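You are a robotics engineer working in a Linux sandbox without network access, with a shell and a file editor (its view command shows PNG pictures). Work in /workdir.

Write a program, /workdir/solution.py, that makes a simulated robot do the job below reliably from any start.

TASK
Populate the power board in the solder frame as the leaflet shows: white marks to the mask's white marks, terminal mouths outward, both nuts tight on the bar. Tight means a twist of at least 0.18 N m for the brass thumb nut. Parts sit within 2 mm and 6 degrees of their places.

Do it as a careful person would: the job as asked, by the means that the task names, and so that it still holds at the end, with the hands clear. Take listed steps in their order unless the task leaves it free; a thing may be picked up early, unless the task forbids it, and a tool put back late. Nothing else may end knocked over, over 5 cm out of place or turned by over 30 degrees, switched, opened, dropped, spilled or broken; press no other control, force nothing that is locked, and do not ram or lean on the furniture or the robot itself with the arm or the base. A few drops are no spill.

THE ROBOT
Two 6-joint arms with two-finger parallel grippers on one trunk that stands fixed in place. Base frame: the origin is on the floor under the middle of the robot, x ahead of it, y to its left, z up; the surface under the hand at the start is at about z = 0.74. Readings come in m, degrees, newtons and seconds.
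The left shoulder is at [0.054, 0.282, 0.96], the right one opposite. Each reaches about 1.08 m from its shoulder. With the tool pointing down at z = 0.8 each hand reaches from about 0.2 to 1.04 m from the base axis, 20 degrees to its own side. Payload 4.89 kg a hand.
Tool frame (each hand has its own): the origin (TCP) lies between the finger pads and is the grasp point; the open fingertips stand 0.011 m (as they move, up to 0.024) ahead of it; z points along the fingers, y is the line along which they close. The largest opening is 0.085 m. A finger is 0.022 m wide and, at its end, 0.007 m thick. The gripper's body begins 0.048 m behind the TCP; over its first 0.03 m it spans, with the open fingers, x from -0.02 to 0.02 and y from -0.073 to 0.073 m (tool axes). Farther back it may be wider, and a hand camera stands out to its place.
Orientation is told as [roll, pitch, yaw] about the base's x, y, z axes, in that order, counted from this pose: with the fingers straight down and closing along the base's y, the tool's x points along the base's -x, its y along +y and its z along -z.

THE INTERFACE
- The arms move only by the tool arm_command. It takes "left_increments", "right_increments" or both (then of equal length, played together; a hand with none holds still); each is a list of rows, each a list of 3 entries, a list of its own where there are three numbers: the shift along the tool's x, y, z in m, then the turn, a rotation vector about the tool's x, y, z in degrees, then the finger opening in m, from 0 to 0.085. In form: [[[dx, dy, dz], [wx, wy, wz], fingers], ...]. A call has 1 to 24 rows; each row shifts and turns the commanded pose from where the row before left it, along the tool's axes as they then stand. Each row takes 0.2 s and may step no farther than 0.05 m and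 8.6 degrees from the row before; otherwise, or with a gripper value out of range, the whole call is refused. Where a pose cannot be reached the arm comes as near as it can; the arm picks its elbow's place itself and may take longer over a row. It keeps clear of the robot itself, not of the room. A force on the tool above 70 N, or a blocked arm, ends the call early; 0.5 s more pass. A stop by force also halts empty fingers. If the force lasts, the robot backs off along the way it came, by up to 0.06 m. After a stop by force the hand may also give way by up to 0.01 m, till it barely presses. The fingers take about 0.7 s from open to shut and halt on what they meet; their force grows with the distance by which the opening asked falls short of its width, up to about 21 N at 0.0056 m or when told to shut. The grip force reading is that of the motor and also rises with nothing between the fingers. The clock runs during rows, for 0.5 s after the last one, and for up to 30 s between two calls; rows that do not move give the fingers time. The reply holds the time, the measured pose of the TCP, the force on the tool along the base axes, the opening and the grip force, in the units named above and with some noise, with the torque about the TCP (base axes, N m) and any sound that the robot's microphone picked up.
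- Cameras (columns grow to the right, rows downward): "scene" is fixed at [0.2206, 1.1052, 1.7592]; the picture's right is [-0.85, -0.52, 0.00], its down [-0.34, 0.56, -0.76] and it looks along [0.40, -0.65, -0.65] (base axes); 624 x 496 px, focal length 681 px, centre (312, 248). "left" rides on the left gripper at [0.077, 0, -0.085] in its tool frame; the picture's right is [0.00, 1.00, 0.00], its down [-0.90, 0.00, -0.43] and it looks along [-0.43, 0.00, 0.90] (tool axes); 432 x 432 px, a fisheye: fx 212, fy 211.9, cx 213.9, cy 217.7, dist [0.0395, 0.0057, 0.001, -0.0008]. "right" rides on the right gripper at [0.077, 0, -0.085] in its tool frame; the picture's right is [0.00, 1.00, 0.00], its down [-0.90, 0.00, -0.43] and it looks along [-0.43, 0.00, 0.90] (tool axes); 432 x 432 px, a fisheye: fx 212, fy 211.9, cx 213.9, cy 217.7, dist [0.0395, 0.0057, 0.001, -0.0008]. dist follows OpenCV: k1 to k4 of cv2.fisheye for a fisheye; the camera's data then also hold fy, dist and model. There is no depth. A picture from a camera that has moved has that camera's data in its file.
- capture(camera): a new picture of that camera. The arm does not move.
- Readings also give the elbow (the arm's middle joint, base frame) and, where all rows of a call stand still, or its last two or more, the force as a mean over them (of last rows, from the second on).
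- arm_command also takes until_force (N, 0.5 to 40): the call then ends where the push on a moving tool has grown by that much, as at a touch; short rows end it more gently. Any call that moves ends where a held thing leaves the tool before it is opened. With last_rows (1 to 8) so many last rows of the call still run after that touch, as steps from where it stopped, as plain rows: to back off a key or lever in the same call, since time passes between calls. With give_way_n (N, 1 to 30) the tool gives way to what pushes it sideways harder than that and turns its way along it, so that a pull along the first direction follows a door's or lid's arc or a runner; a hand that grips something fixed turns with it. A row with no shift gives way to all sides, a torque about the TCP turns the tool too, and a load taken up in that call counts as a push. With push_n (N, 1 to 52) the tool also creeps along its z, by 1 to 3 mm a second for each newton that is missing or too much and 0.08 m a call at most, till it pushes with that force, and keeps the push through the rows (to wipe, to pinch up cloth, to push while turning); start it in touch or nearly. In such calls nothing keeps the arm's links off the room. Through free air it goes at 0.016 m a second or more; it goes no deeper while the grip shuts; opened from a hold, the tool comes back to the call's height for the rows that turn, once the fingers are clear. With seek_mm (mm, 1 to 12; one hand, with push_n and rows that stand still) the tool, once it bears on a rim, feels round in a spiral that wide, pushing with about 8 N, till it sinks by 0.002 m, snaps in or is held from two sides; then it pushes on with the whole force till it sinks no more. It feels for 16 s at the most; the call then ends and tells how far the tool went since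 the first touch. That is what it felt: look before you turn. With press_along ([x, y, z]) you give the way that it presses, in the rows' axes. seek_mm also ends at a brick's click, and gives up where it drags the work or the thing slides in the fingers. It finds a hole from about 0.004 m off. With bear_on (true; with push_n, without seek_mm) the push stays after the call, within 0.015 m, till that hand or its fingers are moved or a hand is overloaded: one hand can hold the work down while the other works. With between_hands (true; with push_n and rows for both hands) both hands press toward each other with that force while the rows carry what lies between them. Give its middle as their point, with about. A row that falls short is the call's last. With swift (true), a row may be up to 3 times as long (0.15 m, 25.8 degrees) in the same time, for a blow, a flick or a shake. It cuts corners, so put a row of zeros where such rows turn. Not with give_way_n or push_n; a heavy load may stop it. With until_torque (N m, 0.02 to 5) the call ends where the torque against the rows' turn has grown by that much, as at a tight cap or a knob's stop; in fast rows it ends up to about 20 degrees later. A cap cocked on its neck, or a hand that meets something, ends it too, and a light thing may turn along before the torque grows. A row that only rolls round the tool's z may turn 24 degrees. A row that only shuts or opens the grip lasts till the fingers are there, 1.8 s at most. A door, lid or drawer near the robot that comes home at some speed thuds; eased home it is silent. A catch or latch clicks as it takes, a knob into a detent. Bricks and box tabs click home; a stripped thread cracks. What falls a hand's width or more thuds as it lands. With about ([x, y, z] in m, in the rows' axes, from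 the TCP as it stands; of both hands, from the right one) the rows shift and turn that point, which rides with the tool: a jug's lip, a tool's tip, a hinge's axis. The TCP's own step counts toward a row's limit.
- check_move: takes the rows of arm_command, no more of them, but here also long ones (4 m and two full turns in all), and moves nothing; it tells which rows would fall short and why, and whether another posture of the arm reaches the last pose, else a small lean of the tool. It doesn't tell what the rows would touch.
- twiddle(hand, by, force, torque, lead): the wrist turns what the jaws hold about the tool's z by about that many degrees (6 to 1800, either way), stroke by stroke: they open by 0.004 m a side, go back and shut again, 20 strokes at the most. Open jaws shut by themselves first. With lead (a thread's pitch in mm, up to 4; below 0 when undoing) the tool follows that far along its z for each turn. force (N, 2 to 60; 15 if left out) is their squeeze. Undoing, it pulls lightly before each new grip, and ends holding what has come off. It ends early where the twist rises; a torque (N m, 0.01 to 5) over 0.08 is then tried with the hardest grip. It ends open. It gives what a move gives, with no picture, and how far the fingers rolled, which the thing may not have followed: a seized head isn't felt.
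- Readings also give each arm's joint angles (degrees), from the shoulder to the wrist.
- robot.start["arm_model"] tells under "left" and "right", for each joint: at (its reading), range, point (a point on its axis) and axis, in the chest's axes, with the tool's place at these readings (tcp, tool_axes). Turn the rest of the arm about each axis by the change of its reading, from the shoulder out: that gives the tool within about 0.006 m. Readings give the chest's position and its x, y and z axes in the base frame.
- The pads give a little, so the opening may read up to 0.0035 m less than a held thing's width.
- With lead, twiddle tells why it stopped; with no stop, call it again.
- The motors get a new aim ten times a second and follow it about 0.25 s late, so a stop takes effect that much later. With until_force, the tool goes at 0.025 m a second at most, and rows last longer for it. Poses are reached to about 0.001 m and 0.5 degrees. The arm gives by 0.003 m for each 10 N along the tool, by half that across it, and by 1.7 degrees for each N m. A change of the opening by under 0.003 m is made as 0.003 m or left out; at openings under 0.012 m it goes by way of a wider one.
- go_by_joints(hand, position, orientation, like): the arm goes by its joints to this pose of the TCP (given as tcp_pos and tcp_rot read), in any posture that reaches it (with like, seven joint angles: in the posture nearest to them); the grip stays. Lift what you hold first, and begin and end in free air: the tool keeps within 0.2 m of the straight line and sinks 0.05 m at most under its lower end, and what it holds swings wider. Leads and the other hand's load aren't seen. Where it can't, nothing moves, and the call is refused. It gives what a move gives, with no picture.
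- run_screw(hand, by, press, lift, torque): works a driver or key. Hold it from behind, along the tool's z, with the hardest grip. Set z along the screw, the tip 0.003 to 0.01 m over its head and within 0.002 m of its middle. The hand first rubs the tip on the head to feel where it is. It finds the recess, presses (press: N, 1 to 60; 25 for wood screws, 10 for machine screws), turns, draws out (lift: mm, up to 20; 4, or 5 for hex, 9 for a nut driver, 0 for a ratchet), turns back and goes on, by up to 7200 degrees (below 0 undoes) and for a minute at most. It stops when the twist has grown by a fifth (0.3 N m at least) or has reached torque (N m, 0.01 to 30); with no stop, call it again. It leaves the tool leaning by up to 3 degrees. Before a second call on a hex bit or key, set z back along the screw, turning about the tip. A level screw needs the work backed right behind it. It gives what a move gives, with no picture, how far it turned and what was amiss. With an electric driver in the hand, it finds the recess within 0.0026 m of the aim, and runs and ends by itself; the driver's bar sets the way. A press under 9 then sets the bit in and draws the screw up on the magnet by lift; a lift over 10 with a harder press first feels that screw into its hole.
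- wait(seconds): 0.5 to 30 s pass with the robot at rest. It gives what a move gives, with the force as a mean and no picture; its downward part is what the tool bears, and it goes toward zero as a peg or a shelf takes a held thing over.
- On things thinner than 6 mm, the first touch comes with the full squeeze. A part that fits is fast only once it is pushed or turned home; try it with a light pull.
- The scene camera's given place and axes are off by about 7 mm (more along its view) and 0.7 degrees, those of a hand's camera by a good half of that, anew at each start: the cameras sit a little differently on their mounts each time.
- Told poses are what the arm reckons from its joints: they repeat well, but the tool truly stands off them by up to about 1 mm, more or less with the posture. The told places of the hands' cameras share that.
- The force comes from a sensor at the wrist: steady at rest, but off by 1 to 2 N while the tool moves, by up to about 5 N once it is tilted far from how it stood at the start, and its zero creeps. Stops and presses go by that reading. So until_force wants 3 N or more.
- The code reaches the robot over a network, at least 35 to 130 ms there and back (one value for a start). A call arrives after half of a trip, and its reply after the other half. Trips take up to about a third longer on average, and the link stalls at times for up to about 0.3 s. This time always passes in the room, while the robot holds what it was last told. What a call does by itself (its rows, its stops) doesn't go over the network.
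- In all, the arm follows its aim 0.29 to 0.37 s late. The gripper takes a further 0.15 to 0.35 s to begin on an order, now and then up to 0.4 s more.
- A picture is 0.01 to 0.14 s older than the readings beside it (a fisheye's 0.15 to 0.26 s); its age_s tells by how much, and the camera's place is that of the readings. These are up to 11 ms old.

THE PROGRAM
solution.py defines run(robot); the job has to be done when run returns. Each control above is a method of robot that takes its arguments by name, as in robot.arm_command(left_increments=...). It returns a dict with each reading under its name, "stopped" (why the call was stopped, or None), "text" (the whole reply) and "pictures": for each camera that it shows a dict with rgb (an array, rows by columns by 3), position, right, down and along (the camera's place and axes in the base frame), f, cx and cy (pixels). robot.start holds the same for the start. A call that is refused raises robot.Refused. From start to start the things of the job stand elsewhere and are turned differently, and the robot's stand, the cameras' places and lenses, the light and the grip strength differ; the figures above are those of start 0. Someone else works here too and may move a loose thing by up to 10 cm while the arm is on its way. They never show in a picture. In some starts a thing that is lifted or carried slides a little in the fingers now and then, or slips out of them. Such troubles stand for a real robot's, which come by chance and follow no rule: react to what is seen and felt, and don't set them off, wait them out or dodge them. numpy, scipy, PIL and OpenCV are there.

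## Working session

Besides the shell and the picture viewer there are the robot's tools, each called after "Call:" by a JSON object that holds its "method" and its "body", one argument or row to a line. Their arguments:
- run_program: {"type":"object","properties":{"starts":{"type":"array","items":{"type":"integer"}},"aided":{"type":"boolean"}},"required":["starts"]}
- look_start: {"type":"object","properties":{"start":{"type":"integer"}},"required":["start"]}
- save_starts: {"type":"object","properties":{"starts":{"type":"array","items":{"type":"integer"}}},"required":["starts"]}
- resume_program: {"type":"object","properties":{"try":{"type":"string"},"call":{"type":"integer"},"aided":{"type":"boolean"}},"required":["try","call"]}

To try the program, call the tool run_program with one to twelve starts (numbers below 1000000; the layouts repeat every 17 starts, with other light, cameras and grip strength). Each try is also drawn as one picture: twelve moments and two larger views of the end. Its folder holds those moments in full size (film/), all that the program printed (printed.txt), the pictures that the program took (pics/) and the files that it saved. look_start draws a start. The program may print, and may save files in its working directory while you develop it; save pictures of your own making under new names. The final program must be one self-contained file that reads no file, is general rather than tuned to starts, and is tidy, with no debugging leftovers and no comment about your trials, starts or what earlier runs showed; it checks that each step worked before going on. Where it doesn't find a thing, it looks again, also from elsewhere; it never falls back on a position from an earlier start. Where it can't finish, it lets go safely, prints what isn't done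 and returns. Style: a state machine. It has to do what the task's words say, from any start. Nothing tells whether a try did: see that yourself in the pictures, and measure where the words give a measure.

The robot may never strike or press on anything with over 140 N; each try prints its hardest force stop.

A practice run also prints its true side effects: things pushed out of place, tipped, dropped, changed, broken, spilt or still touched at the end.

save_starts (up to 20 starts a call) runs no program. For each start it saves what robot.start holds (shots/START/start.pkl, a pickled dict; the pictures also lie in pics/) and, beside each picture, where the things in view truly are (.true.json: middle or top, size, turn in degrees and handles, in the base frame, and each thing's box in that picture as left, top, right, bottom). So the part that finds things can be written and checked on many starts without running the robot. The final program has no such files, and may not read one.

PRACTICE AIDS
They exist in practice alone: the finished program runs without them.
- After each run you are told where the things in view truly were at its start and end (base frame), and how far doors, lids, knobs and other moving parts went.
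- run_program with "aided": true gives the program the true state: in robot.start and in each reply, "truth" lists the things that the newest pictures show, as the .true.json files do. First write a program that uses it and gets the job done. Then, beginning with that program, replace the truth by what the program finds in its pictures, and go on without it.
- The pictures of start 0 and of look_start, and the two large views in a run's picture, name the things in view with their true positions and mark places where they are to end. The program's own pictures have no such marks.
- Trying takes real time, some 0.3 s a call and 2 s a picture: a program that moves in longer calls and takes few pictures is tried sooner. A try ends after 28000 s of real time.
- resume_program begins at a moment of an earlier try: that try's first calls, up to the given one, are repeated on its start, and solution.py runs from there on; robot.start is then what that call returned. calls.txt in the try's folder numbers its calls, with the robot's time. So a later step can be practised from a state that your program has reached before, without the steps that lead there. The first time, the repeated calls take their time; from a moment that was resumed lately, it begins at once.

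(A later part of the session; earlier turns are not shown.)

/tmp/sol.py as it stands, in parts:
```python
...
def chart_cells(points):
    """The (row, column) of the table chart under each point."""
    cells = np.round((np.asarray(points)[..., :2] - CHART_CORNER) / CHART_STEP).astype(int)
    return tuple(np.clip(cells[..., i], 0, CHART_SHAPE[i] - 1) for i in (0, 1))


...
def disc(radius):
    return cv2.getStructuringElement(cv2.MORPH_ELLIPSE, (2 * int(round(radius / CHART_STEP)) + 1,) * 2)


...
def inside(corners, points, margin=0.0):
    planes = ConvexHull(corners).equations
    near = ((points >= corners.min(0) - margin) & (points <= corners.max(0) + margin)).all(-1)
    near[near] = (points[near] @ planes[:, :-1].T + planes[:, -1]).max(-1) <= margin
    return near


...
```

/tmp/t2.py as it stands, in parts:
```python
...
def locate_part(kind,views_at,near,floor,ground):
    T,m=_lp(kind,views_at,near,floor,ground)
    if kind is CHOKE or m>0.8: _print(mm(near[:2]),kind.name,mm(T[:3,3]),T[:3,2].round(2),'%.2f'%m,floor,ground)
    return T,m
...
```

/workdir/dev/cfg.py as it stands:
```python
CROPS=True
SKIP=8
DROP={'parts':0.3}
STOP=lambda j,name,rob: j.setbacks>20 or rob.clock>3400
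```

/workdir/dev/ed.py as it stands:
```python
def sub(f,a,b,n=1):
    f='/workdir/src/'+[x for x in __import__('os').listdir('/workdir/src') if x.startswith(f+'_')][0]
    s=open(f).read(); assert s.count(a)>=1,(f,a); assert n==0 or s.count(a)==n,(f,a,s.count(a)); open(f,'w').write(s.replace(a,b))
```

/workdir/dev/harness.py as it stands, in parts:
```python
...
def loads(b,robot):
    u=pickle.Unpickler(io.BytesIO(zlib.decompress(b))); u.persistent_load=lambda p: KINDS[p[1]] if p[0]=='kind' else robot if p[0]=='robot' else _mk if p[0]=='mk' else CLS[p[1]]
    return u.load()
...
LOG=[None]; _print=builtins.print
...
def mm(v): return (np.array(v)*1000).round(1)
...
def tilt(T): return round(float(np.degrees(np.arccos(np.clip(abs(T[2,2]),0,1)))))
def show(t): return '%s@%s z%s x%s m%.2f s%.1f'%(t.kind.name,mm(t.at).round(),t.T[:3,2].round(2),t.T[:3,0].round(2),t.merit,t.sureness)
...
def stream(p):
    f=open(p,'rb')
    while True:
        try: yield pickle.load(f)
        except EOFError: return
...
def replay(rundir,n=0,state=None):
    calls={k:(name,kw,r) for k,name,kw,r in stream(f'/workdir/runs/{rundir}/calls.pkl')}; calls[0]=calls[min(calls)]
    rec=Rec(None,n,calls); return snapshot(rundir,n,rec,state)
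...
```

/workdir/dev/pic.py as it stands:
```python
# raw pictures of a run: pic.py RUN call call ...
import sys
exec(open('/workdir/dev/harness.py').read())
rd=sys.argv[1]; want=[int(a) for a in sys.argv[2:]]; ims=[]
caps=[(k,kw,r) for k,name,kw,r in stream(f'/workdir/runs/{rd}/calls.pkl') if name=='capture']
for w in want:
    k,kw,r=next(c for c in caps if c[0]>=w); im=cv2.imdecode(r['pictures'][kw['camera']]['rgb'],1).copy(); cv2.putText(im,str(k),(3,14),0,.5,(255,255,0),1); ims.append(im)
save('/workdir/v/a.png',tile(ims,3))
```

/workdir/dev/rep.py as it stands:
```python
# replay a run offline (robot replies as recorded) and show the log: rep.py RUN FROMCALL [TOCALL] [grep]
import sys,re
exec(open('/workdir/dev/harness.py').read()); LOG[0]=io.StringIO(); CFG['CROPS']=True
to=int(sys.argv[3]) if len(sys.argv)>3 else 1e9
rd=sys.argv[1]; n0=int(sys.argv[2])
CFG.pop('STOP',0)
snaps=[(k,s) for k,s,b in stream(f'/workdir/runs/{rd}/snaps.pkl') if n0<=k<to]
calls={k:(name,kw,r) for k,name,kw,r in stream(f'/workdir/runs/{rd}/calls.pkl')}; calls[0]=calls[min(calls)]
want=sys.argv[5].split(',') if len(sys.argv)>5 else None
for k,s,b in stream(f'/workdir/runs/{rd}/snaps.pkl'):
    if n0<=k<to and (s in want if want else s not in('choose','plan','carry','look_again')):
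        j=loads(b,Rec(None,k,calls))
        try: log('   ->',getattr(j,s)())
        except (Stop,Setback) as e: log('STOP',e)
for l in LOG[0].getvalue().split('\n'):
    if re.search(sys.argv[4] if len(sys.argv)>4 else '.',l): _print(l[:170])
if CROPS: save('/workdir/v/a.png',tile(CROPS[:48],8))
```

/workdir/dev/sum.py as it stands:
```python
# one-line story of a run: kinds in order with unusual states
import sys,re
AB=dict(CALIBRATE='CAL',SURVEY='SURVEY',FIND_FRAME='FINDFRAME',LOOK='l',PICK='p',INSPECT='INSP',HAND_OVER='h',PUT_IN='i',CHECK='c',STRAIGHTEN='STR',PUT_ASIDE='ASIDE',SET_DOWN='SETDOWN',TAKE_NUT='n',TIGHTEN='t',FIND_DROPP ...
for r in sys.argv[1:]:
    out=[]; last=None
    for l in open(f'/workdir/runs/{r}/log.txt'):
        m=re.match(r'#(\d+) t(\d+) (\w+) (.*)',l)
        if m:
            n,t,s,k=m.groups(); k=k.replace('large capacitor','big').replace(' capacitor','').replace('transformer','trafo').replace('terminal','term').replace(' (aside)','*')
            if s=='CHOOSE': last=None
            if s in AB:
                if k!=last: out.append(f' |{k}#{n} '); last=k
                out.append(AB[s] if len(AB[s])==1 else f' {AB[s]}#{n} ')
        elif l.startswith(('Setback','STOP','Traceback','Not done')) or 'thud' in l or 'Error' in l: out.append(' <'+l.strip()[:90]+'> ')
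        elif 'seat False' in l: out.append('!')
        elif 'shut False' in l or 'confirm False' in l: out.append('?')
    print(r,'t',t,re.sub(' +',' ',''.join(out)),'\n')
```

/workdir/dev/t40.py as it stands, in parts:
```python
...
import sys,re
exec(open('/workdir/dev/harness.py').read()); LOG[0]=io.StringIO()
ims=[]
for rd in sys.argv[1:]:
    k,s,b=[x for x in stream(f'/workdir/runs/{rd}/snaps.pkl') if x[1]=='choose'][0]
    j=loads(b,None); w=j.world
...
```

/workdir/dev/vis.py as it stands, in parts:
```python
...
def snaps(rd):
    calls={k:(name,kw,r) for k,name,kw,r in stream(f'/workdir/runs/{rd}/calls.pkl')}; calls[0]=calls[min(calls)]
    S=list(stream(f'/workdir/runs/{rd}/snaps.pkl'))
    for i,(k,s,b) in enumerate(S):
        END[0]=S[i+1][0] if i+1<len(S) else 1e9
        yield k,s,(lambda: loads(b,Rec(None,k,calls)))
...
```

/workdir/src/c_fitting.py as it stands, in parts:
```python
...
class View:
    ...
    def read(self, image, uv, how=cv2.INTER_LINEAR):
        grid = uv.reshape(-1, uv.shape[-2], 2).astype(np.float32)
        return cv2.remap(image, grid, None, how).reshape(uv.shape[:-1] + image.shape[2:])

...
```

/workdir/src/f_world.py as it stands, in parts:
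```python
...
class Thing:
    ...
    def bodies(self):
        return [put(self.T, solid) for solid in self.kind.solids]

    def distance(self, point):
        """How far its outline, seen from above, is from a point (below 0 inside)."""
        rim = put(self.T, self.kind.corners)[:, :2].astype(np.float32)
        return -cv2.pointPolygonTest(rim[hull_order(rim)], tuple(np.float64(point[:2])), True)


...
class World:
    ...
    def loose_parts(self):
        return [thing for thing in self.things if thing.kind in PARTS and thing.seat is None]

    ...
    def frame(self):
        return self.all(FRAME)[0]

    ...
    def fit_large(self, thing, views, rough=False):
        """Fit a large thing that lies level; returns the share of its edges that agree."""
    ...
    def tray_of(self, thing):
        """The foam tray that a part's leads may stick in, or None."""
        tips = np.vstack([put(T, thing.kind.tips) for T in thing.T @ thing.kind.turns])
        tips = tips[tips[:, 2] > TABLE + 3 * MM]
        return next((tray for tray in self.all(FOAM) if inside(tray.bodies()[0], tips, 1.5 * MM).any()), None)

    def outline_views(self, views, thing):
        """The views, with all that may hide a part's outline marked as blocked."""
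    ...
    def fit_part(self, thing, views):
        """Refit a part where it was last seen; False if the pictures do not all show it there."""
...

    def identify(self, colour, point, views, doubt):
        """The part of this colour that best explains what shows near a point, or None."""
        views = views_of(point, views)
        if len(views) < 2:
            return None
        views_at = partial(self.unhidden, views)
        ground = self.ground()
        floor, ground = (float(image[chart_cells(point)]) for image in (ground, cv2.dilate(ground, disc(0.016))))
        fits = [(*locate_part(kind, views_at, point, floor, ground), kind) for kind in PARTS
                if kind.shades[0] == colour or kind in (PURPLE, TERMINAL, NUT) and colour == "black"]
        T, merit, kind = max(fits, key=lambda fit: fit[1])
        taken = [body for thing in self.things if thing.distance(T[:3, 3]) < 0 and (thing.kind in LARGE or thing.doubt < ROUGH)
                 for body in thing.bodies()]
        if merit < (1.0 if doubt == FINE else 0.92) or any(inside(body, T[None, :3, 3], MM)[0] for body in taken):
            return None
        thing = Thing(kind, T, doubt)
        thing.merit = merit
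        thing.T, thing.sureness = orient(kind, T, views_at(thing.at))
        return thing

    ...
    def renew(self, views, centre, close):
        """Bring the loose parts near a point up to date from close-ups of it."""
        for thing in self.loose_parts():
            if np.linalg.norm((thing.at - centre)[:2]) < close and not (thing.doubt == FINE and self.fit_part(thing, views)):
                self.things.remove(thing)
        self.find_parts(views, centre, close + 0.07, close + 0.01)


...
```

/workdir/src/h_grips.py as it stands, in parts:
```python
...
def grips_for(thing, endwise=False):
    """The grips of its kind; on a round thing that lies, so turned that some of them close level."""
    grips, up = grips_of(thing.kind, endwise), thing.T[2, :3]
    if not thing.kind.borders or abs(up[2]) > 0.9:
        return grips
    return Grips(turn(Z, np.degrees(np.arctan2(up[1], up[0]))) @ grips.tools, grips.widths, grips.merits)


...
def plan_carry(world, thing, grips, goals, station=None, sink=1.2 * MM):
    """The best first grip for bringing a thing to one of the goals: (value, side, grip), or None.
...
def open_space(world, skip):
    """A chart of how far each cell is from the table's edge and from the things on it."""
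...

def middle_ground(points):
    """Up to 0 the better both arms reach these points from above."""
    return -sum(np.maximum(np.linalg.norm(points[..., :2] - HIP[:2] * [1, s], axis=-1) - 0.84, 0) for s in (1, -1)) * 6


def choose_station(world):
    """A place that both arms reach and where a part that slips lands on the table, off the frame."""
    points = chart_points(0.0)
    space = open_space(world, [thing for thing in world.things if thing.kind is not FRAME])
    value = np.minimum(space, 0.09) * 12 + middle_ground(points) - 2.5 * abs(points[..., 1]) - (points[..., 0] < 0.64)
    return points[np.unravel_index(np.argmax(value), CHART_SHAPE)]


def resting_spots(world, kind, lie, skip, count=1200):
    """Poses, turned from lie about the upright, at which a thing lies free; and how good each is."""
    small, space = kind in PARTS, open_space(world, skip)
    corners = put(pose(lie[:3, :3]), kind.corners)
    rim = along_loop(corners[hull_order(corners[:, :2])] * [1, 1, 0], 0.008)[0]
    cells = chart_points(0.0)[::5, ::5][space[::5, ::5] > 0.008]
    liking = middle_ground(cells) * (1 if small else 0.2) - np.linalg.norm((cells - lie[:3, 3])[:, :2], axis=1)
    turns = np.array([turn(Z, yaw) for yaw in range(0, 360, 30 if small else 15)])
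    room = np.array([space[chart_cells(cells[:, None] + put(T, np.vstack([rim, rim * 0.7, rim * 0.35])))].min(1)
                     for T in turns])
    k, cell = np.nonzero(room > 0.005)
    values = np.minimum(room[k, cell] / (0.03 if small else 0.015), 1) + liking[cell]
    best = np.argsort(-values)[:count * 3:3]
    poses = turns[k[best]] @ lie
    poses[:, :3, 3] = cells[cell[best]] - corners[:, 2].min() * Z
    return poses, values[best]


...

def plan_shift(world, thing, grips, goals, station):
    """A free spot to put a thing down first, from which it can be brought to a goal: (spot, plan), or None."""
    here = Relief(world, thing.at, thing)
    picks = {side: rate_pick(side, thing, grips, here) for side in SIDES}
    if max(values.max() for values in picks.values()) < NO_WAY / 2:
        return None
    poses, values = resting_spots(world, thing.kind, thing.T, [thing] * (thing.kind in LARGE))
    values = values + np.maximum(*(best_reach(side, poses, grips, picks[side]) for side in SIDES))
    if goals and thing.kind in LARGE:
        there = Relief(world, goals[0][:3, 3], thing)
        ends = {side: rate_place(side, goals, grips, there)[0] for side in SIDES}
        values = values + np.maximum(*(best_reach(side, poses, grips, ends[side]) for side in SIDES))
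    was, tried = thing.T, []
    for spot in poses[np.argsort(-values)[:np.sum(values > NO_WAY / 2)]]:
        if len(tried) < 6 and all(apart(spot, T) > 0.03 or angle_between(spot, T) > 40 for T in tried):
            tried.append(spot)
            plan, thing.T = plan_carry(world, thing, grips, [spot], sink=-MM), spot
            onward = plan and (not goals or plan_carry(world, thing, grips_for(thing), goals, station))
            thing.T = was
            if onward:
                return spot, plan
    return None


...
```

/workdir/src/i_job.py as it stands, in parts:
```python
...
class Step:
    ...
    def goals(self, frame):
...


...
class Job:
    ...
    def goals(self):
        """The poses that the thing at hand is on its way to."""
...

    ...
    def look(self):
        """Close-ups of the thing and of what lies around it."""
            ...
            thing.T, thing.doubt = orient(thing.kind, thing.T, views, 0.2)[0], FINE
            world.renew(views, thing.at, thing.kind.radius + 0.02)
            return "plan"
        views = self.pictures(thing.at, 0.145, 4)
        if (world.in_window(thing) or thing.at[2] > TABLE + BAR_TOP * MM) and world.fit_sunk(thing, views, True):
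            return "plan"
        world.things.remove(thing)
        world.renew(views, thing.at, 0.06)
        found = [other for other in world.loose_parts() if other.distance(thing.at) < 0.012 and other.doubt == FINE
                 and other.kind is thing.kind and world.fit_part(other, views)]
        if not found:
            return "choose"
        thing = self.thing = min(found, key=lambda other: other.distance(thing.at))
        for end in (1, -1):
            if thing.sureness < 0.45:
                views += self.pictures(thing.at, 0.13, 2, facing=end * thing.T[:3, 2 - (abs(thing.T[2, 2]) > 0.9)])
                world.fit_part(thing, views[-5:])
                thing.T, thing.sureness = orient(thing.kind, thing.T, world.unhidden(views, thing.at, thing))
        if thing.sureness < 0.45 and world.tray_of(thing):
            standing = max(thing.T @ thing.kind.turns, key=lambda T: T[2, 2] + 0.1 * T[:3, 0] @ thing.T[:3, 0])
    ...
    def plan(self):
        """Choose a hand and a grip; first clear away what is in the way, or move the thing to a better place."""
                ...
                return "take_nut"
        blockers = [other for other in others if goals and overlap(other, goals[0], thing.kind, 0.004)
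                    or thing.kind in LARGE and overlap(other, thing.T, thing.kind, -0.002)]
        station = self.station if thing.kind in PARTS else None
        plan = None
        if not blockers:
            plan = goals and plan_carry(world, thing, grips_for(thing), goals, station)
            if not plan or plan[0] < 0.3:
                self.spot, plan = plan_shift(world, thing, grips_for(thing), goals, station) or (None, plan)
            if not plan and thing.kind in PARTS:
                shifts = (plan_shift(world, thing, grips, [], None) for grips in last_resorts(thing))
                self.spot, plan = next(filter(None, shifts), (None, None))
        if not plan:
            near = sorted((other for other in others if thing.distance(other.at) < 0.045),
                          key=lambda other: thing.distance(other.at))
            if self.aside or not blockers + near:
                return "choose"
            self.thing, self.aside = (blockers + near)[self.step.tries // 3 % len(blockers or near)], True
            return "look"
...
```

View /workdir/v/a.png

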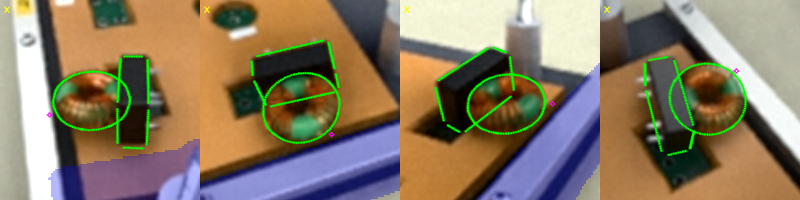

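```bash
cd /workdir; cp -r src /tmp/src_ctx9; cat dev/ed.py; cat > /tmp/e1.py <<'EOF'
exec(open('/workdir/dev/ed.py').read())
sub('f','''        tips = np.vstack([put(T, thing.kind.tips) for T in thing.T @ thing.kind.turns])
        tips = tips[tips[:, 2] > TABLE + 3 * MM]
        return next((tray for tray in self.all(FOAM) if inside(tray.bodies()[0], tips, 1.5 * MM).any()), None)
''','''        tips = np.vstack([put(T, thing.kind.tips) for T in thing.T @ thing.kind.turns])
        tips = tips[tips[:, 2] > TABLE + 3 * MM]
        return next((tray for tray in self.all(FOAM) if tray.distance(thing.at) < 0
                     and inside(tray.bodies()[0], tips, 1.5 * MM).any()), None)
''')
sub('f','''    def identify(self, colour, point, views, doubt):
''','''    def has_room(self, kind, T, ground):
        """Can a part be at this pose without sinking into the ground or into what is known to stand there?"""
        corners = np.vstack(kind.solids)
        core = put(T, np.vstack([0 * Z, 0.5 * corners]))
        solids = [body for thing in self.things
                  if thing.distance(T[:3, 3]) < 0.02 and (thing.kind in LARGE or thing.doubt < ROUGH)
                  for body in thing.bodies()[thing.kind is MASK:]]
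        return (put(T, corners)[:, 2].min() > TABLE + cv2.erode(ground, disc(0.006))[chart_cells(T[:3, 3])] - 0.012
                and not any(inside(body, core[:1], MM)[0] or inside(body, core, -2 * MM).any() for body in solids))

    def identify(self, colour, point, views, doubt):
''')
sub('f','''        floor, ground = (float(image[chart_cells(point)]) for image in (ground, cv2.dilate(ground, disc(0.016))))
        fits = [(*locate_part(kind, views_at, point, floor, ground), kind) for kind in PARTS
                if kind.shades[0] == colour or kind in (PURPLE, TERMINAL, NUT) and colour == "black"]
        T, merit, kind = max(fits, key=lambda fit: fit[1])
        taken = [body for thing in self.things if thing.distance(T[:3, 3]) < 0 and (thing.kind in LARGE or thing.doubt < ROUGH)
                 for body in thing.bodies()]
        if merit < (1.0 if doubt == FINE else 0.92) or any(inside(body, T[None, :3, 3], MM)[0] for body in taken):
            return None
''','''        levels = [float(image[chart_cells(point)]) for image in (ground, cv2.dilate(ground, disc(0.016)))]
        fits = [(*locate_part(kind, views_at, point, *levels), kind) for kind in PARTS
                if kind.shades[0] == colour or kind in (PURPLE, TERMINAL, NUT) and colour == "black"]
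        T, merit, kind = max(fits, key=lambda fit: fit[1])
        if merit < (1.0 if doubt == FINE else 0.92) or not self.has_room(kind, T, ground):
            return None
''')
sub('f','''        """Bring the loose parts near a point up to date from close-ups of it."""
''','''        """Bring the loose things near a point up to date from close-ups of it."""
        for tray in self.all(FOAM):
            if tray.distance(centre) < 0.04:
                tray.doubt = FINE if self.fit_large(tray, views, True) >= 0.5 else ROUGH
''')
sub('i','''        found = [other for other in world.loose_parts() if other.distance(thing.at) < 0.012 and other.doubt == FINE
                 and other.kind is thing.kind and world.fit_part(other, views)]
        if not found:
''','''        there = [other for other in world.loose_parts() if other.distance(thing.at) < 0.012 and other.doubt == FINE]
        found = [other for other in there if other.kind is thing.kind and world.fit_part(other, views)]
        if not there and thing.merit > 0.9 and world.frame.distance(thing.at) < 0 and world.fit_part(thing, views):
            thing.merit, thing.doubt, found = 0.9, FINE, [thing]
            world.things.append(thing)
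        if not found:
''')
sub('i','''                self.spot, plan = plan_shift(world, thing, grips_for(thing), goals, station) or (None, plan)
''','''                least = plan[0] + 0.2 if plan else NO_WAY
                self.spot, plan = plan_shift(world, thing, grips_for(thing), goals, station, least) or (None, plan)
''')
sub('h','''def plan_shift(world, thing, grips, goals, station):
    """A free spot to put a thing down first, from which it can be brought to a goal: (spot, plan), or None."""
''','''def plan_shift(world, thing, grips, goals=(), station=None, least=NO_WAY):
    """A free spot to put a thing down first, from which it can be brought to a goal with a value above the least:
    (spot, plan), or None."""
''')
sub('h','''            onward = plan and (not goals or plan_carry(world, thing, grips_for(thing), goals, station))
            thing.T = was
            if onward:
''','''            onward = plan and goals and plan_carry(world, thing, grips_for(thing), goals, station)
            thing.T = was
            if plan and not goals or onward and onward[0] > least:
''')
sub('i','plan_shift(world, thing, grips, [], None) for grips','plan_shift(world, thing, grips) for grips')
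sub('h','''def middle_ground(points):
    """Up to 0 the better both arms reach these points from above."""
    return -sum(np.maximum(np.linalg.norm(points[..., :2] - HIP[:2] * [1, s], axis=-1) - 0.84, 0) for s in (1, -1)) * 6
''','''def middle_ground(world):
    """A chart that is up to 0 the better both arms reach a cell from above, and the farther it is from the edge."""
    beyond = sum(np.maximum(np.linalg.norm(CHART_GRID - HIP[:2] * [1, s], axis=-1) - 0.84, 0) for s in (1, -1))
    return 6 * (np.minimum(open_space(world, world.things) - 0.16, 0) - beyond)
''')
sub('h','''    value = np.minimum(space, 0.09) * 12 + middle_ground(points) - 2.5 * abs(points[..., 1]) - (points[..., 0] < 0.64)
''','''    value = np.minimum(space, 0.08) * 12 + middle_ground(world) - 2.5 * abs(points[..., 1])
''')
sub('h','''    liking = middle_ground(cells) * (1 if small else 0.2) - np.linalg.norm((cells - lie[:3, 3])[:, :2], axis=1)
''','''    liking = (middle_ground(world)[chart_cells(cells)] * (1 if small else 0.2)
              - np.linalg.norm((cells - lie[:3, 3])[:, :2], axis=1))
''')
EOF
python3 /tmp/e1.py
cat > /tmp/t3.py <<'EOF'
exec(open('/workdir/dev/harness.py').read()); LOG[0]=io.StringIO()
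import glob
for rd in sorted(glob.glob('/workdir/runs/03[45]*')+glob.glob('/workdir/runs/023*')):
    rd=rd.split('/')[-1]
    b=[x for x in stream(f'/workdir/runs/{rd}/snaps.pkl') if x[1]=='choose'][0][2]
    j=loads(b,None); w=j.world; st=choose_station(w)
    _print(rd,mm(j.station[:2]),'->',mm(st[:2]),'edge %.3f frame %.3f'%(open_space(w,w.things)[chart_cells(st)],w.frame.distance(st)))
for rd,n in (('035_start25',1309),('035_start27',1221)):
    k=[x[0] for x in stream(f'/workdir/runs/{rd}/snaps.pkl') if x[1]=='plan' and x[0]>=n-3][0]
    j=replay(rd,k,'plan'); w=j.world; t=j.thing; j.station=choose_station(w)
    t0=time.time(); p=plan_carry(w,t,grips_for(t),j.goals(),j.station); _print(show(t),p and (p[0],p[1],tilt(t.T@p[2].tools[0])),time.time()-t0)
    try: _print(j.plan(),j.spot,time.time()-t0)
    except Stop as e: _print(e,j.spot,time.time()-t0)
EOF
python3 /tmp/t3.py
```

```text
def sub(f,a,b,n=1):
    f='/workdir/src/'+[x for x in __import__('os').listdir('/workdir/src') if x.startswith(f+'_')][0]
    s=open(f).read(); assert s.count(a)>=1,(f,a); assert n==0 or s.count(a)==n,(f,a,s.count(a)); open(f,'w').write(s.replace(a,b))
023_start10 [720.   0.] -> [730.   0.] edge 0.098 frame 0.079
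023_start11 [672.   0.] -> [742.  -6.] edge 0.160 frame 0.081
023_start4 [722.   0.] -> [756. -52.] edge 0.124 frame 0.080
023_start7 [672.   0.] -> [712.   0.] edge 0.130 frame 0.081
023_start8 [670.   0.] -> [680.   0.] edge 0.098 frame 0.080
023_start9 [672.   0.] -> [724.   0.] edge 0.142 frame 0.080
034_start12 [668.   0.] -> [674.   0.] edge 0.092 frame 0.080
034_start13 [672.   0.] -> [698.   0.] edge 0.116 frame 0.081
034_start14 [674.   0.] -> [714.   0.] edge 0.130 frame 0.079
034_start15 [716.   0.] -> [720.   0.] edge 0.088 frame 0.078
034_start16 [670.   0.] -> [676.   0.] edge 0.094 frame 0.081
034_start9 [674.   0.] -> [726.  -2.] edge 0.142 frame 0.080
035_start18 [672.   0.] -> [742. -52.] edge 0.160 frame 0.079
035_start19 [674.   0.] -> [738. -82.] edge 0.154 frame 0.080
035_start22 [720.   0.] -> [728.   0.] edge 0.094 frame 0.080
035_start23 [674.   0.] -> [740.   0.] edge 0.156 frame 0.079
035_start25 [672.   0.] -> [682.   0.] edge 0.100 frame 0.080
035_start27 [720.   0.] -> [730.   0.] edge 0.098 frame 0.079
nut@[600. 331. 746.] z[ 0.05 -0.04 -1.  ] x[0.99 0.1  0.05] m1.90 s1.4 (np.float64(0.1960962412741014), 'left', 41) 8.350701332092285
pick None 60.47790503501892
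nut@[737.  70. 746.] z[-0.02 -0.05 -1.  ] x[ 1.   -0.06 -0.02] m1.95 s1.3 (np.float64(1.7080903586580765), 'right', 3) 1.0750133991241455
pick None 40.32243514060974
```

```bash
cd /workdir; python3 dev/rep.py 035_start25 113 121 'identify.*@|->|^#' find_dropped,look; cat > /tmp/t4.py <<'EOF'
exec(open('/workdir/dev/harness.py').read()); LOG[0]=io.StringIO()
for rd,n in (('035_start25',120),('035_start18',378)):
    j=replay(rd,n,'look'); 
    if n==120: j.world.things=[t for t in j.world.things if not(t.kind is CHOKE and t.at[0]>0.89)]
    _print(j.look(),show(j.thing))
    try: _print(j.plan(),j.spot)
    except Stop as e: _print(e,j.spot,j.thing.kind.name)
_print('\n'.join(l for l in LOG[0].getvalue().split('\n') if 'None' not in l or 'plan' in l))
EOF
python3 /tmp/t4.py
```

```text
#113 t0 FIND_DROPPED choke
    identify black [796. -22.] choke@[788. -33. 766.] z[-0.96  0.21 -0.21] x[ 0.21  0.98 -0.  ] m1.02 s9.0
   -> look_again
#120 t0 LOOK choke
   -> plan
plan choke@[788. -33. 766.] z[-0.97  0.25 -0.04] x[ 0.25  0.95 -0.2 ] m0.90 s9.0
diverged at 130 None choke
plan film capacitor@[642. -82. 746.] z[-0.65  0.76 -0.04] x[ 0.76  0.65 -0.  ] m1.82 s1.1
diverged at 388 [[ 0.33   0.041 -0.943  0.75 ]
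 [ 0.944 -0.016  0.33  -0.01 ]
 [-0.001 -0.999 -0.044  0.747]
 [ 0.     0.     0.     1.   ]] film capacitor
#120 t0 LOOK choke
#128 t312 PLAN choke
#378 t0 LOOK film capacitor
    fit_large foam 4 0.77 [ 2.1 -0.1 -0.1] yaw -0.00
    identify red [642. -82.] film capacitor@[643. -82. 746.] z[-0.65  0.76 -0.  ] x[0.76 0.65 0.  ] m1.82 s1.1
#386 t846 PLAN film capacitor
```

```bash
cd /workdir; cat > dev/cfg.py <<'EOF'
CROPS=True
SKIP=8
DROP={'board':0.8,'mask':0.8,'bar':0.9,'nut':0.6}
def FIRST(j,G):
    j.todo[:]=[s for s in j.todo if s.kind in G['LARGE'] or s.kind is G['NUT']]
STOP=lambda j,name,rob: j.setbacks>12 or rob.clock>1500 or len(j.todo)==1 and j.todo[0].tries>0 and name=='take_nut'
EOF
cp dev/stub.py solution.py
```

```text
(no output)
```

Call:
{"method": "run_program", "body": {
  "starts": [28,29,30,31,32,34],
  "aided": true
}}

```text
start 28: the program ran to its end; ended at 1094 s after 440 calls; force stops 0; side effects: none; picture: runs/036_start28/film.png
truly, at the start (base frame, m): solder frame middle [0.895, 0.186, 0.769], turned 87.0 degrees; blue transformer middle [0.771, 0.534, 0.763], turned 83.0 degrees; large black capacitor middle [0.633, 0.43, 0.752], turned 87.0 degrees; large black capacitor middle [0.65, 0.029, 0.753], turned 23.0 degrees; upright copper choke middle [0.666, -0.253, 0.753], turned 54.0 degrees; red film capacitor middle [0.614, -0.201, 0.746], turned -52.0 degrees; red film capacitor middle [0.768, 0.157, 0.746], turned 163.0 degrees; purple capacitor middle [0.729, -0.278, 0.749], turned -50.0 degrees; purple capacitor middle [0.654, 0.59, 0.749], turned -55.0 degrees; black relay middle [0.626, 0.512, 0.753], turned 13.0 degrees; black relay middle [0.863, -0.027, 0.753], turned 108.0 degrees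; grey terminal block middle [0.622, 0.348, 0.747], turned -11.0 degrees; grey terminal block middle [0.754, 0.035, 0.747], turned -136.0 degrees; bare power board middle [0.941, 0.547, 0.757], turned 8.0 degrees; brown placement mask middle [0.93, -0.272, 0.757], turned -123.0 degrees; blue hold-down bar middle [0.71, 0.15, 0.747], turned -90.0 degrees
truly, at the end (base frame, m): solder frame middle [0.895, 0.186, 0.769], turned 86.0 degrees; blue transformer middle [0.771, 0.534, 0.763], turned 83.0 degrees; large black capacitor middle [0.65, 0.029, 0.753], turned 23.0 degrees; upright copper choke middle [0.666, -0.253, 0.753], turned 54.0 degrees; red film capacitor middle [0.614, -0.201, 0.746], turned -52.0 degrees; red film capacitor middle [0.768, 0.157, 0.746], turned 163.0 degrees; purple capacitor middle [0.729, -0.278, 0.749], turned -50.0 degrees; black relay middle [0.863, -0.027, 0.753], turned 108.0 degrees; grey terminal block middle [0.754, 0.035, 0.747], turned -136.0 degrees; bare power board middle [0.895, 0.186, 0.765], turned 86.0 degrees; brown placement mask middle [0.895, 0.186, 0.77], turned 86.0 degrees; blue hold-down bar middle [0.939, 0.183, 0.78], turned -94.0 degrees; brass thumb nut middle [0.947, 0.311, 0.801], turned 12.0 degrees; brass thumb nut middle [0.93, 0.055, 0.795], turned 59.0 degrees; power board leaflet middle [1.129, 0.154, 0.873], turned -84.0 degrees; foam parts tray middle [0.721, 0.446, 0.746], turned -95.0 degrees
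left ['nut'] setbacks 3 {'find_dropped': 3, 'inspect': 1, 'put_aside': 1, 'look_again': 1} real 1853 cpu 389

start 29: the program ran to its end; ended at 803 s after 310 calls; force stops 0; side effects: none; picture: runs/036_start29/film.png
truly, at the start (base frame, m): solder frame middle [0.837, 0.062, 0.769], turned -90.0 degrees; blue transformer middle [0.959, 0.239, 0.756], turned 53.0 degrees; large black capacitor middle [0.673, 0.517, 0.753], turned -127.0 degrees; large black capacitor middle [0.692, -0.028, 0.753], turned -2.0 degrees; upright copper choke middle [0.692, -0.34, 0.757], turned 127.0 degrees; red film capacitor middle [0.957, 0.112, 0.746], turned 165.0 degrees; red film capacitor middle [0.651, 0.148, 0.746], turned -62.0 degrees; purple capacitor middle [0.604, 0.119, 0.749], turned -153.0 degrees; purple capacitor middle [0.794, 0.563, 0.749], turned 145.0 degrees; black relay middle [0.617, 0.331, 0.753], turned -20.0 degrees; black relay middle [0.843, -0.36, 0.753], turned -4.0 degrees; grey terminal block middle [0.645, 0.209, 0.747], turned 88.0 degrees; grey terminal block middle [0.632, -0.231, 0.747], turned 134.0 degrees; bare power board middle [0.963, 0.463, 0.757], turned 57.0 degrees; brown placement mask middle [0.972, -0.24, 0.757], turned -12.0 degrees; blue hold-down bar middle [0.715, 0.12, 0.747], turned -85.0 degrees
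truly, at the end (base frame, m): solder frame middle [0.837, 0.062, 0.769], turned -90.0 degrees; blue transformer middle [0.966, 0.238, 0.756], turned 42.0 degrees; large black capacitor middle [0.673, 0.517, 0.753], turned -127.0 degrees; large black capacitor middle [0.692, -0.028, 0.753], turned -2.0 degrees; upright copper choke middle [0.692, -0.34, 0.757], turned 127.0 degrees; red film capacitor middle [0.957, 0.112, 0.746], turned 165.0 degrees; red film capacitor middle [0.651, 0.148, 0.746], turned -62.0 degrees; purple capacitor middle [0.604, 0.119, 0.749], turned -153.0 degrees; purple capacitor middle [0.794, 0.563, 0.749], turned 145.0 degrees; black relay middle [0.617, 0.331, 0.753], turned -20.0 degrees; black relay middle [0.843, -0.36, 0.753], turned -4.0 degrees; grey terminal block middle [0.645, 0.209, 0.747], turned 88.0 degrees; grey terminal block middle [0.632, -0.231, 0.747], turned 134.0 degrees; bare power board middle [0.837, 0.062, 0.765], turned -90.0 degrees; brown placement mask middle [0.837, 0.062, 0.77], turned -90.0 degrees; blue hold-down bar middle [0.793, 0.061, 0.78], turned -90.0 degrees
left ['nut'] setbacks 3 {'find_dropped': 3, 'look_again': 1} real 1501 cpu 396

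start 30: the program ran to its end; ended at 959 s after 245 calls; force stops 0; side effects: none; picture: runs/036_start30/film.png
truly, at the start (base frame, m): solder frame middle [0.862, -0.024, 0.769], turned -92.0 degrees; blue transformer middle [0.824, 0.186, 0.756], turned 75.0 degrees; large black capacitor middle [0.886, 0.464, 0.753], turned 83.0 degrees; large black capacitor middle [0.618, -0.435, 0.753], turned 103.0 degrees; upright copper choke middle [0.633, -0.361, 0.757], turned 1.0 degrees; red film capacitor middle [0.761, -0.434, 0.746], turned -152.0 degrees; red film capacitor middle [0.765, 0.445, 0.746], turned -16.0 degrees; purple capacitor middle [0.756, -0.167, 0.749], turned 1.0 degrees; purple capacitor middle [0.651, 0.401, 0.749], turned -4.0 degrees; black relay middle [0.617, 0.275, 0.753], turned 177.0 degrees; black relay middle [0.693, -0.179, 0.747], turned -144.0 degrees; grey terminal block middle [0.639, 0.189, 0.747], turned 141.0 degrees; grey terminal block middle [0.668, -0.018, 0.747], turned -67.0 degrees; bare power board middle [0.97, 0.335, 0.757], turned 84.0 degrees; brown placement mask middle [0.885, -0.3, 0.757], turned -90.0 degrees; blue hold-down bar middle [0.736, -0.006, 0.747], turned -93.0 degrees
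truly, at the end (base frame, m): solder frame middle [0.862, -0.024, 0.769], turned -92.0 degrees; blue transformer middle [0.691, 0.143, 0.756], turned -106.0 degrees; large black capacitor middle [0.618, -0.435, 0.753], turned 103.0 degrees; upright copper choke middle [0.633, -0.361, 0.757], turned 1.0 degrees; red film capacitor middle [0.761, -0.434, 0.746], turned -152.0 degrees; purple capacitor middle [0.756, -0.167, 0.749], turned 1.0 degrees; black relay middle [0.617, 0.275, 0.753], turned 177.0 degrees; black relay middle [0.693, -0.179, 0.747], turned -144.0 degrees; grey terminal block middle [0.639, 0.189, 0.747], turned 141.0 degrees; grey terminal block middle [0.668, -0.018, 0.747], turned -67.0 degrees; bare power board middle [0.862, -0.023, 0.765], turned -92.0 degrees; brown placement mask middle [0.891, -0.156, 0.785], turned -92.0 degrees; blue hold-down bar middle [0.736, -0.006, 0.747], turned -93.0 degrees; brass thumb nut middle [0.616, 0.03, 0.748], turned -122.0 degrees; brass thumb nut middle [0.669, -0.084, 0.748], turned 60.0 degrees; foam parts tray middle [0.72, -0.29, 0.746], turned -90.0 degrees
left ['mask', 'bar', 'nut', 'nut'] setbacks 2 {'find_dropped': 2, 'put_aside': 1} real 2583 cpu 1599

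start 31: the program ran to its end; ended at 643 s after 284 calls; force stops 0; side effects: none; picture: runs/036_start31/film.png
truly, at the start (base frame, m): solder frame middle [0.865, 0.073, 0.769], turned -77.0 degrees; blue transformer middle [0.628, 0.32, 0.756], turned 5.0 degrees; large black capacitor middle [0.721, 0.283, 0.757], turned 20.0 degrees; large black capacitor middle [0.69, -0.087, 0.752], turned 77.0 degrees; upright copper choke middle [0.638, 0.138, 0.757], turned 83.0 degrees; red film capacitor middle [0.677, -0.042, 0.746], turned 117.0 degrees; red film capacitor middle [0.778, 0.286, 0.746], turned 173.0 degrees; purple capacitor middle [0.713, -0.318, 0.749], turned -80.0 degrees; purple capacitor middle [0.688, 0.291, 0.749], turned -99.0 degrees; black relay middle [0.655, 0.233, 0.753], turned -130.0 degrees; black relay middle [0.623, -0.104, 0.753], turned 119.0 degrees; grey terminal block middle [0.801, 0.551, 0.747], turned -130.0 degrees; grey terminal block middle [0.61, -0.172, 0.747], turned -67.0 degrees; bare power board middle [0.886, 0.367, 0.757], turned -82.0 degrees; brown placement mask middle [0.944, -0.244, 0.757], turned -173.0 degrees; blue hold-down bar middle [0.71, 0.1, 0.747], turned -90.0 degrees
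truly, at the end (base frame, m): solder frame middle [0.865, 0.073, 0.769], turned -77.0 degrees; blue transformer middle [0.628, 0.32, 0.756], turned 5.0 degrees; large black capacitor middle [0.721, 0.283, 0.757], turned 20.0 degrees; large black capacitor middle [0.69, -0.087, 0.752], turned 77.0 degrees; upright copper choke middle [0.638, 0.138, 0.757], turned 83.0 degrees; red film capacitor middle [0.677, -0.042, 0.746], turned 117.0 degrees; red film capacitor middle [0.778, 0.286, 0.746], turned 173.0 degrees; purple capacitor middle [0.713, -0.318, 0.749], turned -80.0 degrees; purple capacitor middle [0.688, 0.291, 0.749], turned -99.0 degrees; black relay middle [0.655, 0.233, 0.753], turned -130.0 degrees; black relay middle [0.623, -0.104, 0.753], turned 119.0 degrees; grey terminal block middle [0.801, 0.551, 0.747], turned -130.0 degrees; grey terminal block middle [0.61, -0.172, 0.747], turned -67.0 degrees; bare power board middle [0.865, 0.073, 0.765], turned -77.0 degrees; brown placement mask middle [0.865, 0.073, 0.77], turned -77.0 degrees; blue hold-down bar middle [0.823, 0.063, 0.78], turned -77.0 degrees
left ['nut'] setbacks 1 {'find_dropped': 1} real 1345 cpu 287

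start 32: the program ran to its end; ended at 827 s after 306 calls; force stops 0; side effects: none; picture: runs/036_start32/film.png
truly, at the start (base frame, m): solder frame middle [0.88, 0.051, 0.769], turned -87.0 degrees; blue transformer middle [0.868, 0.386, 0.756], turned 7.0 degrees; large black capacitor middle [0.659, 0.24, 0.752], turned 123.0 degrees; large black capacitor middle [0.706, -0.149, 0.753], turned -74.0 degrees; upright copper choke middle [1.027, 0.097, 0.757], turned -114.0 degrees; red film capacitor middle [0.848, -0.467, 0.746], turned -5.0 degrees; red film capacitor middle [0.739, 0.495, 0.746], turned 80.0 degrees; purple capacitor middle [0.658, -0.337, 0.749], turned 106.0 degrees; purple capacitor middle [0.851, 0.423, 0.749], turned -25.0 degrees; black relay middle [0.728, 0.467, 0.754], turned -88.0 degrees; black relay middle [0.776, -0.131, 0.753], turned -62.0 degrees; grey terminal block middle [0.903, 0.514, 0.747], turned 170.0 degrees; grey terminal block middle [0.728, -0.291, 0.752], turned -133.0 degrees; bare power board middle [0.966, 0.356, 0.757], turned -98.0 degrees; brown placement mask middle [1.032, -0.267, 0.757], turned 42.0 degrees; blue hold-down bar middle [0.733, 0.058, 0.747], turned 89.0 degrees
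truly, at the end (base frame, m): solder frame middle [0.88, 0.051, 0.769], turned -87.0 degrees; blue transformer middle [0.868, 0.386, 0.756], turned 7.0 degrees; large black capacitor middle [0.659, 0.24, 0.752], turned 123.0 degrees; large black capacitor middle [0.706, -0.149, 0.753], turned -74.0 degrees; upright copper choke middle [1.027, 0.097, 0.757], turned -114.0 degrees; red film capacitor middle [0.848, -0.467, 0.746], turned -5.0 degrees; red film capacitor middle [0.739, 0.495, 0.746], turned 80.0 degrees; purple capacitor middle [0.658, -0.337, 0.749], turned 106.0 degrees; purple capacitor middle [0.851, 0.423, 0.749], turned -25.0 degrees; black relay middle [0.728, 0.467, 0.754], turned -88.0 degrees; black relay middle [0.776, -0.131, 0.753], turned -62.0 degrees; grey terminal block middle [0.903, 0.514, 0.747], turned 170.0 degrees; grey terminal block middle [0.728, -0.291, 0.752], turned -133.0 degrees; bare power board middle [0.88, 0.051, 0.765], turned -87.0 degrees; brown placement mask middle [0.88, 0.051, 0.77], turned -87.0 degrees; blue hold-down bar middle [0.836, 0.048, 0.78], turned 93.0 degrees
left ['nut'] setbacks 2 {'put_aside': 2, 'find_dropped': 2, 'look_again': 3, 'hand_over': 1} real 1500 cpu 386

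start 34: the program ran to its end; ended at 917 s after 349 calls; force stops 0; side effects: none; picture: runs/036_start34/film.png
truly, at the start (base frame, m): solder frame middle [0.895, 0.1, 0.769], turned -90.0 degrees; blue transformer middle [0.774, 0.28, 0.756], turned 3.0 degrees; large black capacitor middle [1.028, 0.22, 0.753], turned -20.0 degrees; large black capacitor middle [0.854, -0.14, 0.755], turned 88.0 degrees; upright copper choke middle [0.686, -0.014, 0.757], turned 98.0 degrees; red film capacitor middle [0.688, -0.09, 0.746], turned 99.0 degrees; red film capacitor middle [0.689, 0.496, 0.746], turned -1.0 degrees; purple capacitor middle [1.006, 0.13, 0.749], turned -106.0 degrees; purple capacitor middle [0.713, 0.142, 0.749], turned 148.0 degrees; black relay middle [0.78, 0.521, 0.753], turned 84.0 degrees; black relay middle [0.673, -0.204, 0.753], turned -149.0 degrees; grey terminal block middle [0.693, 0.169, 0.747], turned 85.0 degrees; grey terminal block middle [0.716, -0.344, 0.747], turned 84.0 degrees; bare power board middle [0.962, 0.515, 0.757], turned -155.0 degrees; brown placement mask middle [0.94, -0.222, 0.757], turned -91.0 degrees; blue hold-down bar middle [0.752, 0.111, 0.747], turned -91.0 degrees
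truly, at the end (base frame, m): solder frame middle [0.895, 0.1, 0.769], turned -90.0 degrees; blue transformer middle [0.774, 0.28, 0.756], turned 3.0 degrees; large black capacitor middle [1.028, 0.22, 0.753], turned -20.0 degrees; large black capacitor middle [0.699, 0.045, 0.753], turned 180.0 degrees; upright copper choke middle [0.686, -0.014, 0.757], turned 98.0 degrees; red film capacitor middle [0.688, -0.09, 0.746], turned 99.0 degrees; red film capacitor middle [0.689, 0.496, 0.746], turned -1.0 degrees; purple capacitor middle [1.006, 0.13, 0.749], turned -106.0 degrees; purple capacitor middle [0.713, 0.142, 0.749], turned 148.0 degrees; black relay middle [0.78, 0.521, 0.753], turned 84.0 degrees; black relay middle [0.673, -0.204, 0.753], turned -149.0 degrees; grey terminal block middle [0.693, 0.169, 0.747], turned 85.0 degrees; grey terminal block middle [0.716, -0.344, 0.747], turned 84.0 degrees; bare power board middle [0.895, 0.099, 0.765], turned -90.0 degrees; brown placement mask middle [0.895, 0.1, 0.77], turned -90.0 degrees; blue hold-down bar middle [0.851, 0.1, 0.78], turned -90.0 degrees
left ['nut'] setbacks 3 {'find_dropped': 3, 'put_aside': 1, 'look_again': 2, 'find_frame': 1} real 1590 cpu 466
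```

```bash
cd /workdir; python3 dev/sum.py 036_start28 036_start29 036_start30 036_start31 036_start32 036_start34 | cut -c1-900; grep -h -A12 INJECTED runs/036*/log.txt | grep -E "INJECTED|TRUE now" | cut -c1-110
```

```text
036_start28 t 1081  |board#0 CAL#0 |board#51 lpi <Setback in state put_in: the board slipped out> DROPPED#66 |board#73 lpi INSP#88 ic |mask#96 l |mask#103 lp ASIDE#116 <Setback in state put_aside: the mask slipped out> DROPPED#118 |mask#125 lpic |bar#146 lpic |nut#167 lpinttttttttc |nut#393 lpi <Setback in state put_in: the nut slipped out> DROPPED#410 lpi <STOP stop rule>  

036_start29 t 793  |board#0 CAL#0 |board#52 lpi <Setback in state put_in: the board slipped out> DROPPED#67 |board#74 l |board#80 lpic |mask#100 lpi <Setback in state put_in: the mask slipped out> DROPPED#116 |mask#124 lpic |bar#144 lpic |nut#164 lpi <Setback in state put_in: the nut slipped out> DROPPED#182 lpintttc |nut#289 lpi <STOP stop rule>  

036_start30 t 959  |board#0 CAL#0 |board#51 lpi <Setback in state put_in: the board slipped out> DROPPED#67 |board#74 l |trafo*#80 lp ASIDE#95 |board#102 lpic |mask#124 lpi <Setback in state put_in: the mask slipped out> DROPPED#140 |mask#147 l |nut*#153 l |mask#161 l |nut*#167 l |mask#175 l |term*#181 l |mask#189 l |nut*#195 l |mask#203 l |relay*#209 l |mask#217 l |purple*#223 l |mask#231 l |big*#237 l <STOP SKIPPED mask> <STOP stuck>  

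036_start31 t 634  |board#0 CAL#0 |board#51 lpic |mask#71 lpi <Setback in state put_in: the mask slipped out> DROPPED#87 |mask#94 lpic |bar#114 lpic |nut#135 lpintttttc |nut#261 lpi <STOP stop rule>  

036_start32 t 809  |board#0 CAL#0 |board#51 lpic |mask#71 lp ASIDE#85 <Setback in state put_aside: the mask slipped out> DROPPED#87 |mask#94 lp ASIDE#107 lpic |bar#133 lp?l |bar#149 lpic |nut#171 lpintc |nut#242 lpi <Setback in state put_in: the nut slipped out> DROPPED#260 lphi <STOP stop rule>  

036_start34 t 905  |board#0 CAL#0 |board#51 lpi <Setback in state put_in: the board slipped out> DROPPED#66 |board#73 lpic |mask#93 l |big*#100 lp ASIDE#115 |mask#121 lpic |bar#142 lpic |nut#163 lpi <Setback in state put_in: the nut slipped out> DROPPED#181 lpintttc |nut#291 lpi <Setback in state put_in: the nut slipped out> DROPPED#309 lpi FINDFRAME#334 i <STOP stop rule>  

    INJECTED drop at [923. 344. 813.] gap 0.0
    INJECTED drop at [ 890. -189.  813.] gap 0.0
    INJECTED drop at [868. 230. 823.] gap 0.0
    INJECTED drop at [869. 176. 812.] gap 0.0
    INJECTED drop at [ 922. -130.  819.] gap 0.0
    INJECTED drop at [768. 161. 823.] gap 0.0
    INJECTED drop at [907. 162. 858.] gap 0.0
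    INJECTED drop at [ 870. -127.  812.] gap 0.0
    INJECTED drop at [896. -49. 816.] gap 0.0
    INJECTED drop at [1015. -307.  820.] gap 0.0
    INJECTED drop at [750.  60. 823.] gap 0.0
    INJECTED drop at [899. 143. 814.] gap 0.0
    INJECTED drop at [832. 153. 825.] gap 0.0
    INJECTED drop at [820.  31. 823.] gap 0.0
```

```bash
cd /workdir; awk '/^#/{n=substr($1,2)+0} n>=110' runs/036_start30/log.txt | grep -v "identify" | cut -c1-130 | head -70
```

```text
#116 t320 CARRY board
#116 t320 PUT_IN board
    fit_grip left 1 share 0.77 move [ 0.2 -0.   0. ] [-0.  -0.1 -0. ] off [0. 0. 0.] gap 34.0
    #120 left {'until_force': 4.0} F[-0.1, -0.4, -1.6] row 17 (left hand): the force on the tool changed by as much as was asked; 
    feel short 4.6
    feel short 3.3 8.0
    seat True off [-0.1  0.2  1.8] F [ 2.4 -2.3  3.4] tilt 10
#123 t336 CHECK board
    fit_large frame 1 0.92 [-0.2  0.1 -1. ] yaw 0.04
    fit_leaning sits board 0.98
    sits 1 0.9mm 0.2deg [ 0.   0.  -0.2] [ 0.9  0.3 -0. ] s9.00
#124 t336 CHOOSE mask
#124 t336 LOOK mask
    fit_large mask 3 0.74 [0.2 0.1 0.3] yaw -0.06
    fit_leaning sits mask 0.74
#131 t355 PLAN mask
    plan right tilt 0 w [20.] merit [1.5] spot None
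#131 t355 PICK mask
    confirm True [-0.2  0.1 -0.4]
    feel short 0.4
    shut True gap 19.6 width 20.0 F [-0.7 -0.2  0.8]
    fit_grip right 1 share 0.86 move [-0.2  0.  -0.1] [-0.1 -0.2 -0. ] off [0. 0. 0.] gap 19.6
#138 t375 CARRY mask
#138 t375 PUT_IN mask
    INJECTED drop at [ 870. -127.  812.] gap 0.0
Setback in state put_in: the mask slipped out
#140 t380 FIND_DROPPED mask
    fit_large mask 3 0.08 [0. 0. 0.] yaw 0.00
    fit_leaning sits mask 0.12
    fit_large mask 3 0.09 [0. 0. 0.] yaw 0.00
    fit_leaning sits mask 0.11
    fit_large mask 3 0.06 [0. 0. 0.] yaw 0.00
    fit_leaning sits mask 0.11
    fit_large mask 3 0.05 [0. 0. 0.] yaw 0.00
    fit_leaning sits mask 0.08
    fit_large mask 3 0.06 [0. 0. 0.] yaw 0.00
    fit_leaning sits mask 0.13
    fit_large mask 3 0.06 [0. 0. 0.] yaw 0.00
    fit_leaning sits mask 0.16
    fit_large mask 3 0.09 [0. 0. 0.] yaw 0.00
    fit_leaning sits mask 0.45
    fit_large mask 3 0.13 [0. 0. 0.] yaw 0.00
    fit_leaning sits mask 0.59
    fit_large mask 3 0.09 [0. 0. 0.] yaw 0.00
    fit_leaning sits mask 0.45
    fit_large mask 3 0.10 [0. 0. 0.] yaw 0.00
    fit_leaning sits mask 0.59
    TRUE now brown placement mask [ 882. -151.  797.] -92.0 18
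#147 t391 CHOOSE mask
#147 t391 LOOK mask
    fit_large mask 3 0.64 [ 0.4 -0.3  0.3] yaw 0.10
    fit_leaning sits mask 0.63
#153 t416 PLAN mask
#153 t416 LOOK nut (aside)
#161 t460 CHOOSE mask (aside)
#161 t460 LOOK mask
    fit_large mask 3 0.70 [ 0.  -0.1 -0.3] yaw -0.02
    fit_leaning sits mask 0.70
#167 t501 PLAN mask
#167 t501 LOOK nut (aside)
#175 t544 CHOOSE mask (aside)
#175 t544 LOOK mask
    fit_large mask 3 0.12 [0. 0. 0.] yaw 0.00
    fit_leaning sits mask 0.70
#181 t585 PLAN mask
#181 t585 LOOK terminal (aside)
#189 t629 CHOOSE mask (aside)
#189 t629 LOOK mask
    fit_large mask 3 0.68 [-0.4  0.4 -0.3] yaw 0.02
    fit_leaning sits mask 0.68
```

```bash
cd /workdir; awk '/^#/{n=substr($1,2)+0} n>=147&&n<=182' runs/036_start30/log.txt | grep -v "None" | cut -c1-130 | head -50; python3 dev/pic.py 036_start30 149 151 153
```

```text
#147 t391 CHOOSE mask
#147 t391 LOOK mask
    fit_large mask 3 0.64 [ 0.4 -0.3  0.3] yaw 0.10
    fit_leaning sits mask 0.63
    identify purple [ 756. -168.] purple capacitor@[ 755. -164.  749.] z[-0.02  1.    0.  ] x[ 0.87  0.02 -0.48] m1.31 s0.1
    identify black [824. -82.] nut@[836. -69. 772.] z[ 0.82 -0.02  0.57] x[0.02 1.   0.  ] m1.20 s0.0
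    identify black [ 824. -112.] purple capacitor@[ 843. -119.  767.] z[ 0.84 -0.54 -0.  ] x[ 0.54  0.84 -0.  ] m1.15 s0.0
#153 t416 PLAN mask
#153 t416 LOOK nut (aside)
#161 t460 CHOOSE mask (aside)
#161 t460 LOOK mask
    fit_large mask 3 0.70 [ 0.  -0.1 -0.3] yaw -0.02
    fit_leaning sits mask 0.70
    identify purple [ 756. -166.] purple capacitor@[ 755. -165.  749.] z[ 0.02 -1.   -0.  ] x[ 0.88  0.01 -0.47] m1.34 s0.0
    identify black [822. -80.] nut@[836. -82. 771.] z[-1.    0.01 -0.  ] x[0.01 1.   0.  ] m1.11 s0.1
#167 t501 PLAN mask
#167 t501 LOOK nut (aside)
#175 t544 CHOOSE mask (aside)
#175 t544 LOOK mask
    fit_large mask 3 0.12 [0. 0. 0.] yaw 0.00
    fit_leaning sits mask 0.70
    identify black [828. -76.] relay@[838. -86. 769.] z[-0.  0.  1.] x[ 0.08  1.   -0.  ] m1.14 s0.0
    identify black [ 858. -114.] terminal@[ 841. -118.  766.] z[0.96 0.27 0.  ] x[-0.27  0.96 -0.  ] m1.02 s0.0
#181 t585 PLAN mask
#181 t585 LOOK terminal (aside)
    identify black [896. -84.] nut@[913. -89. 762.] z[0.14 0.02 0.99] x[ 0.99  0.   -0.14] m1.00 s0.0
    identify black [ 894. -162.] relay@[ 904. -178.  765.] z[-0.01 -1.    0.  ] x[ 1.   -0.01  0.  ] m1.00 s0.0
    identify black [ 846. -184.] terminal@[ 834. -189.  774.] z[-0. -0.  1.] x[-0.23  0.97 -0.  ] m1.06 s0.0
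```

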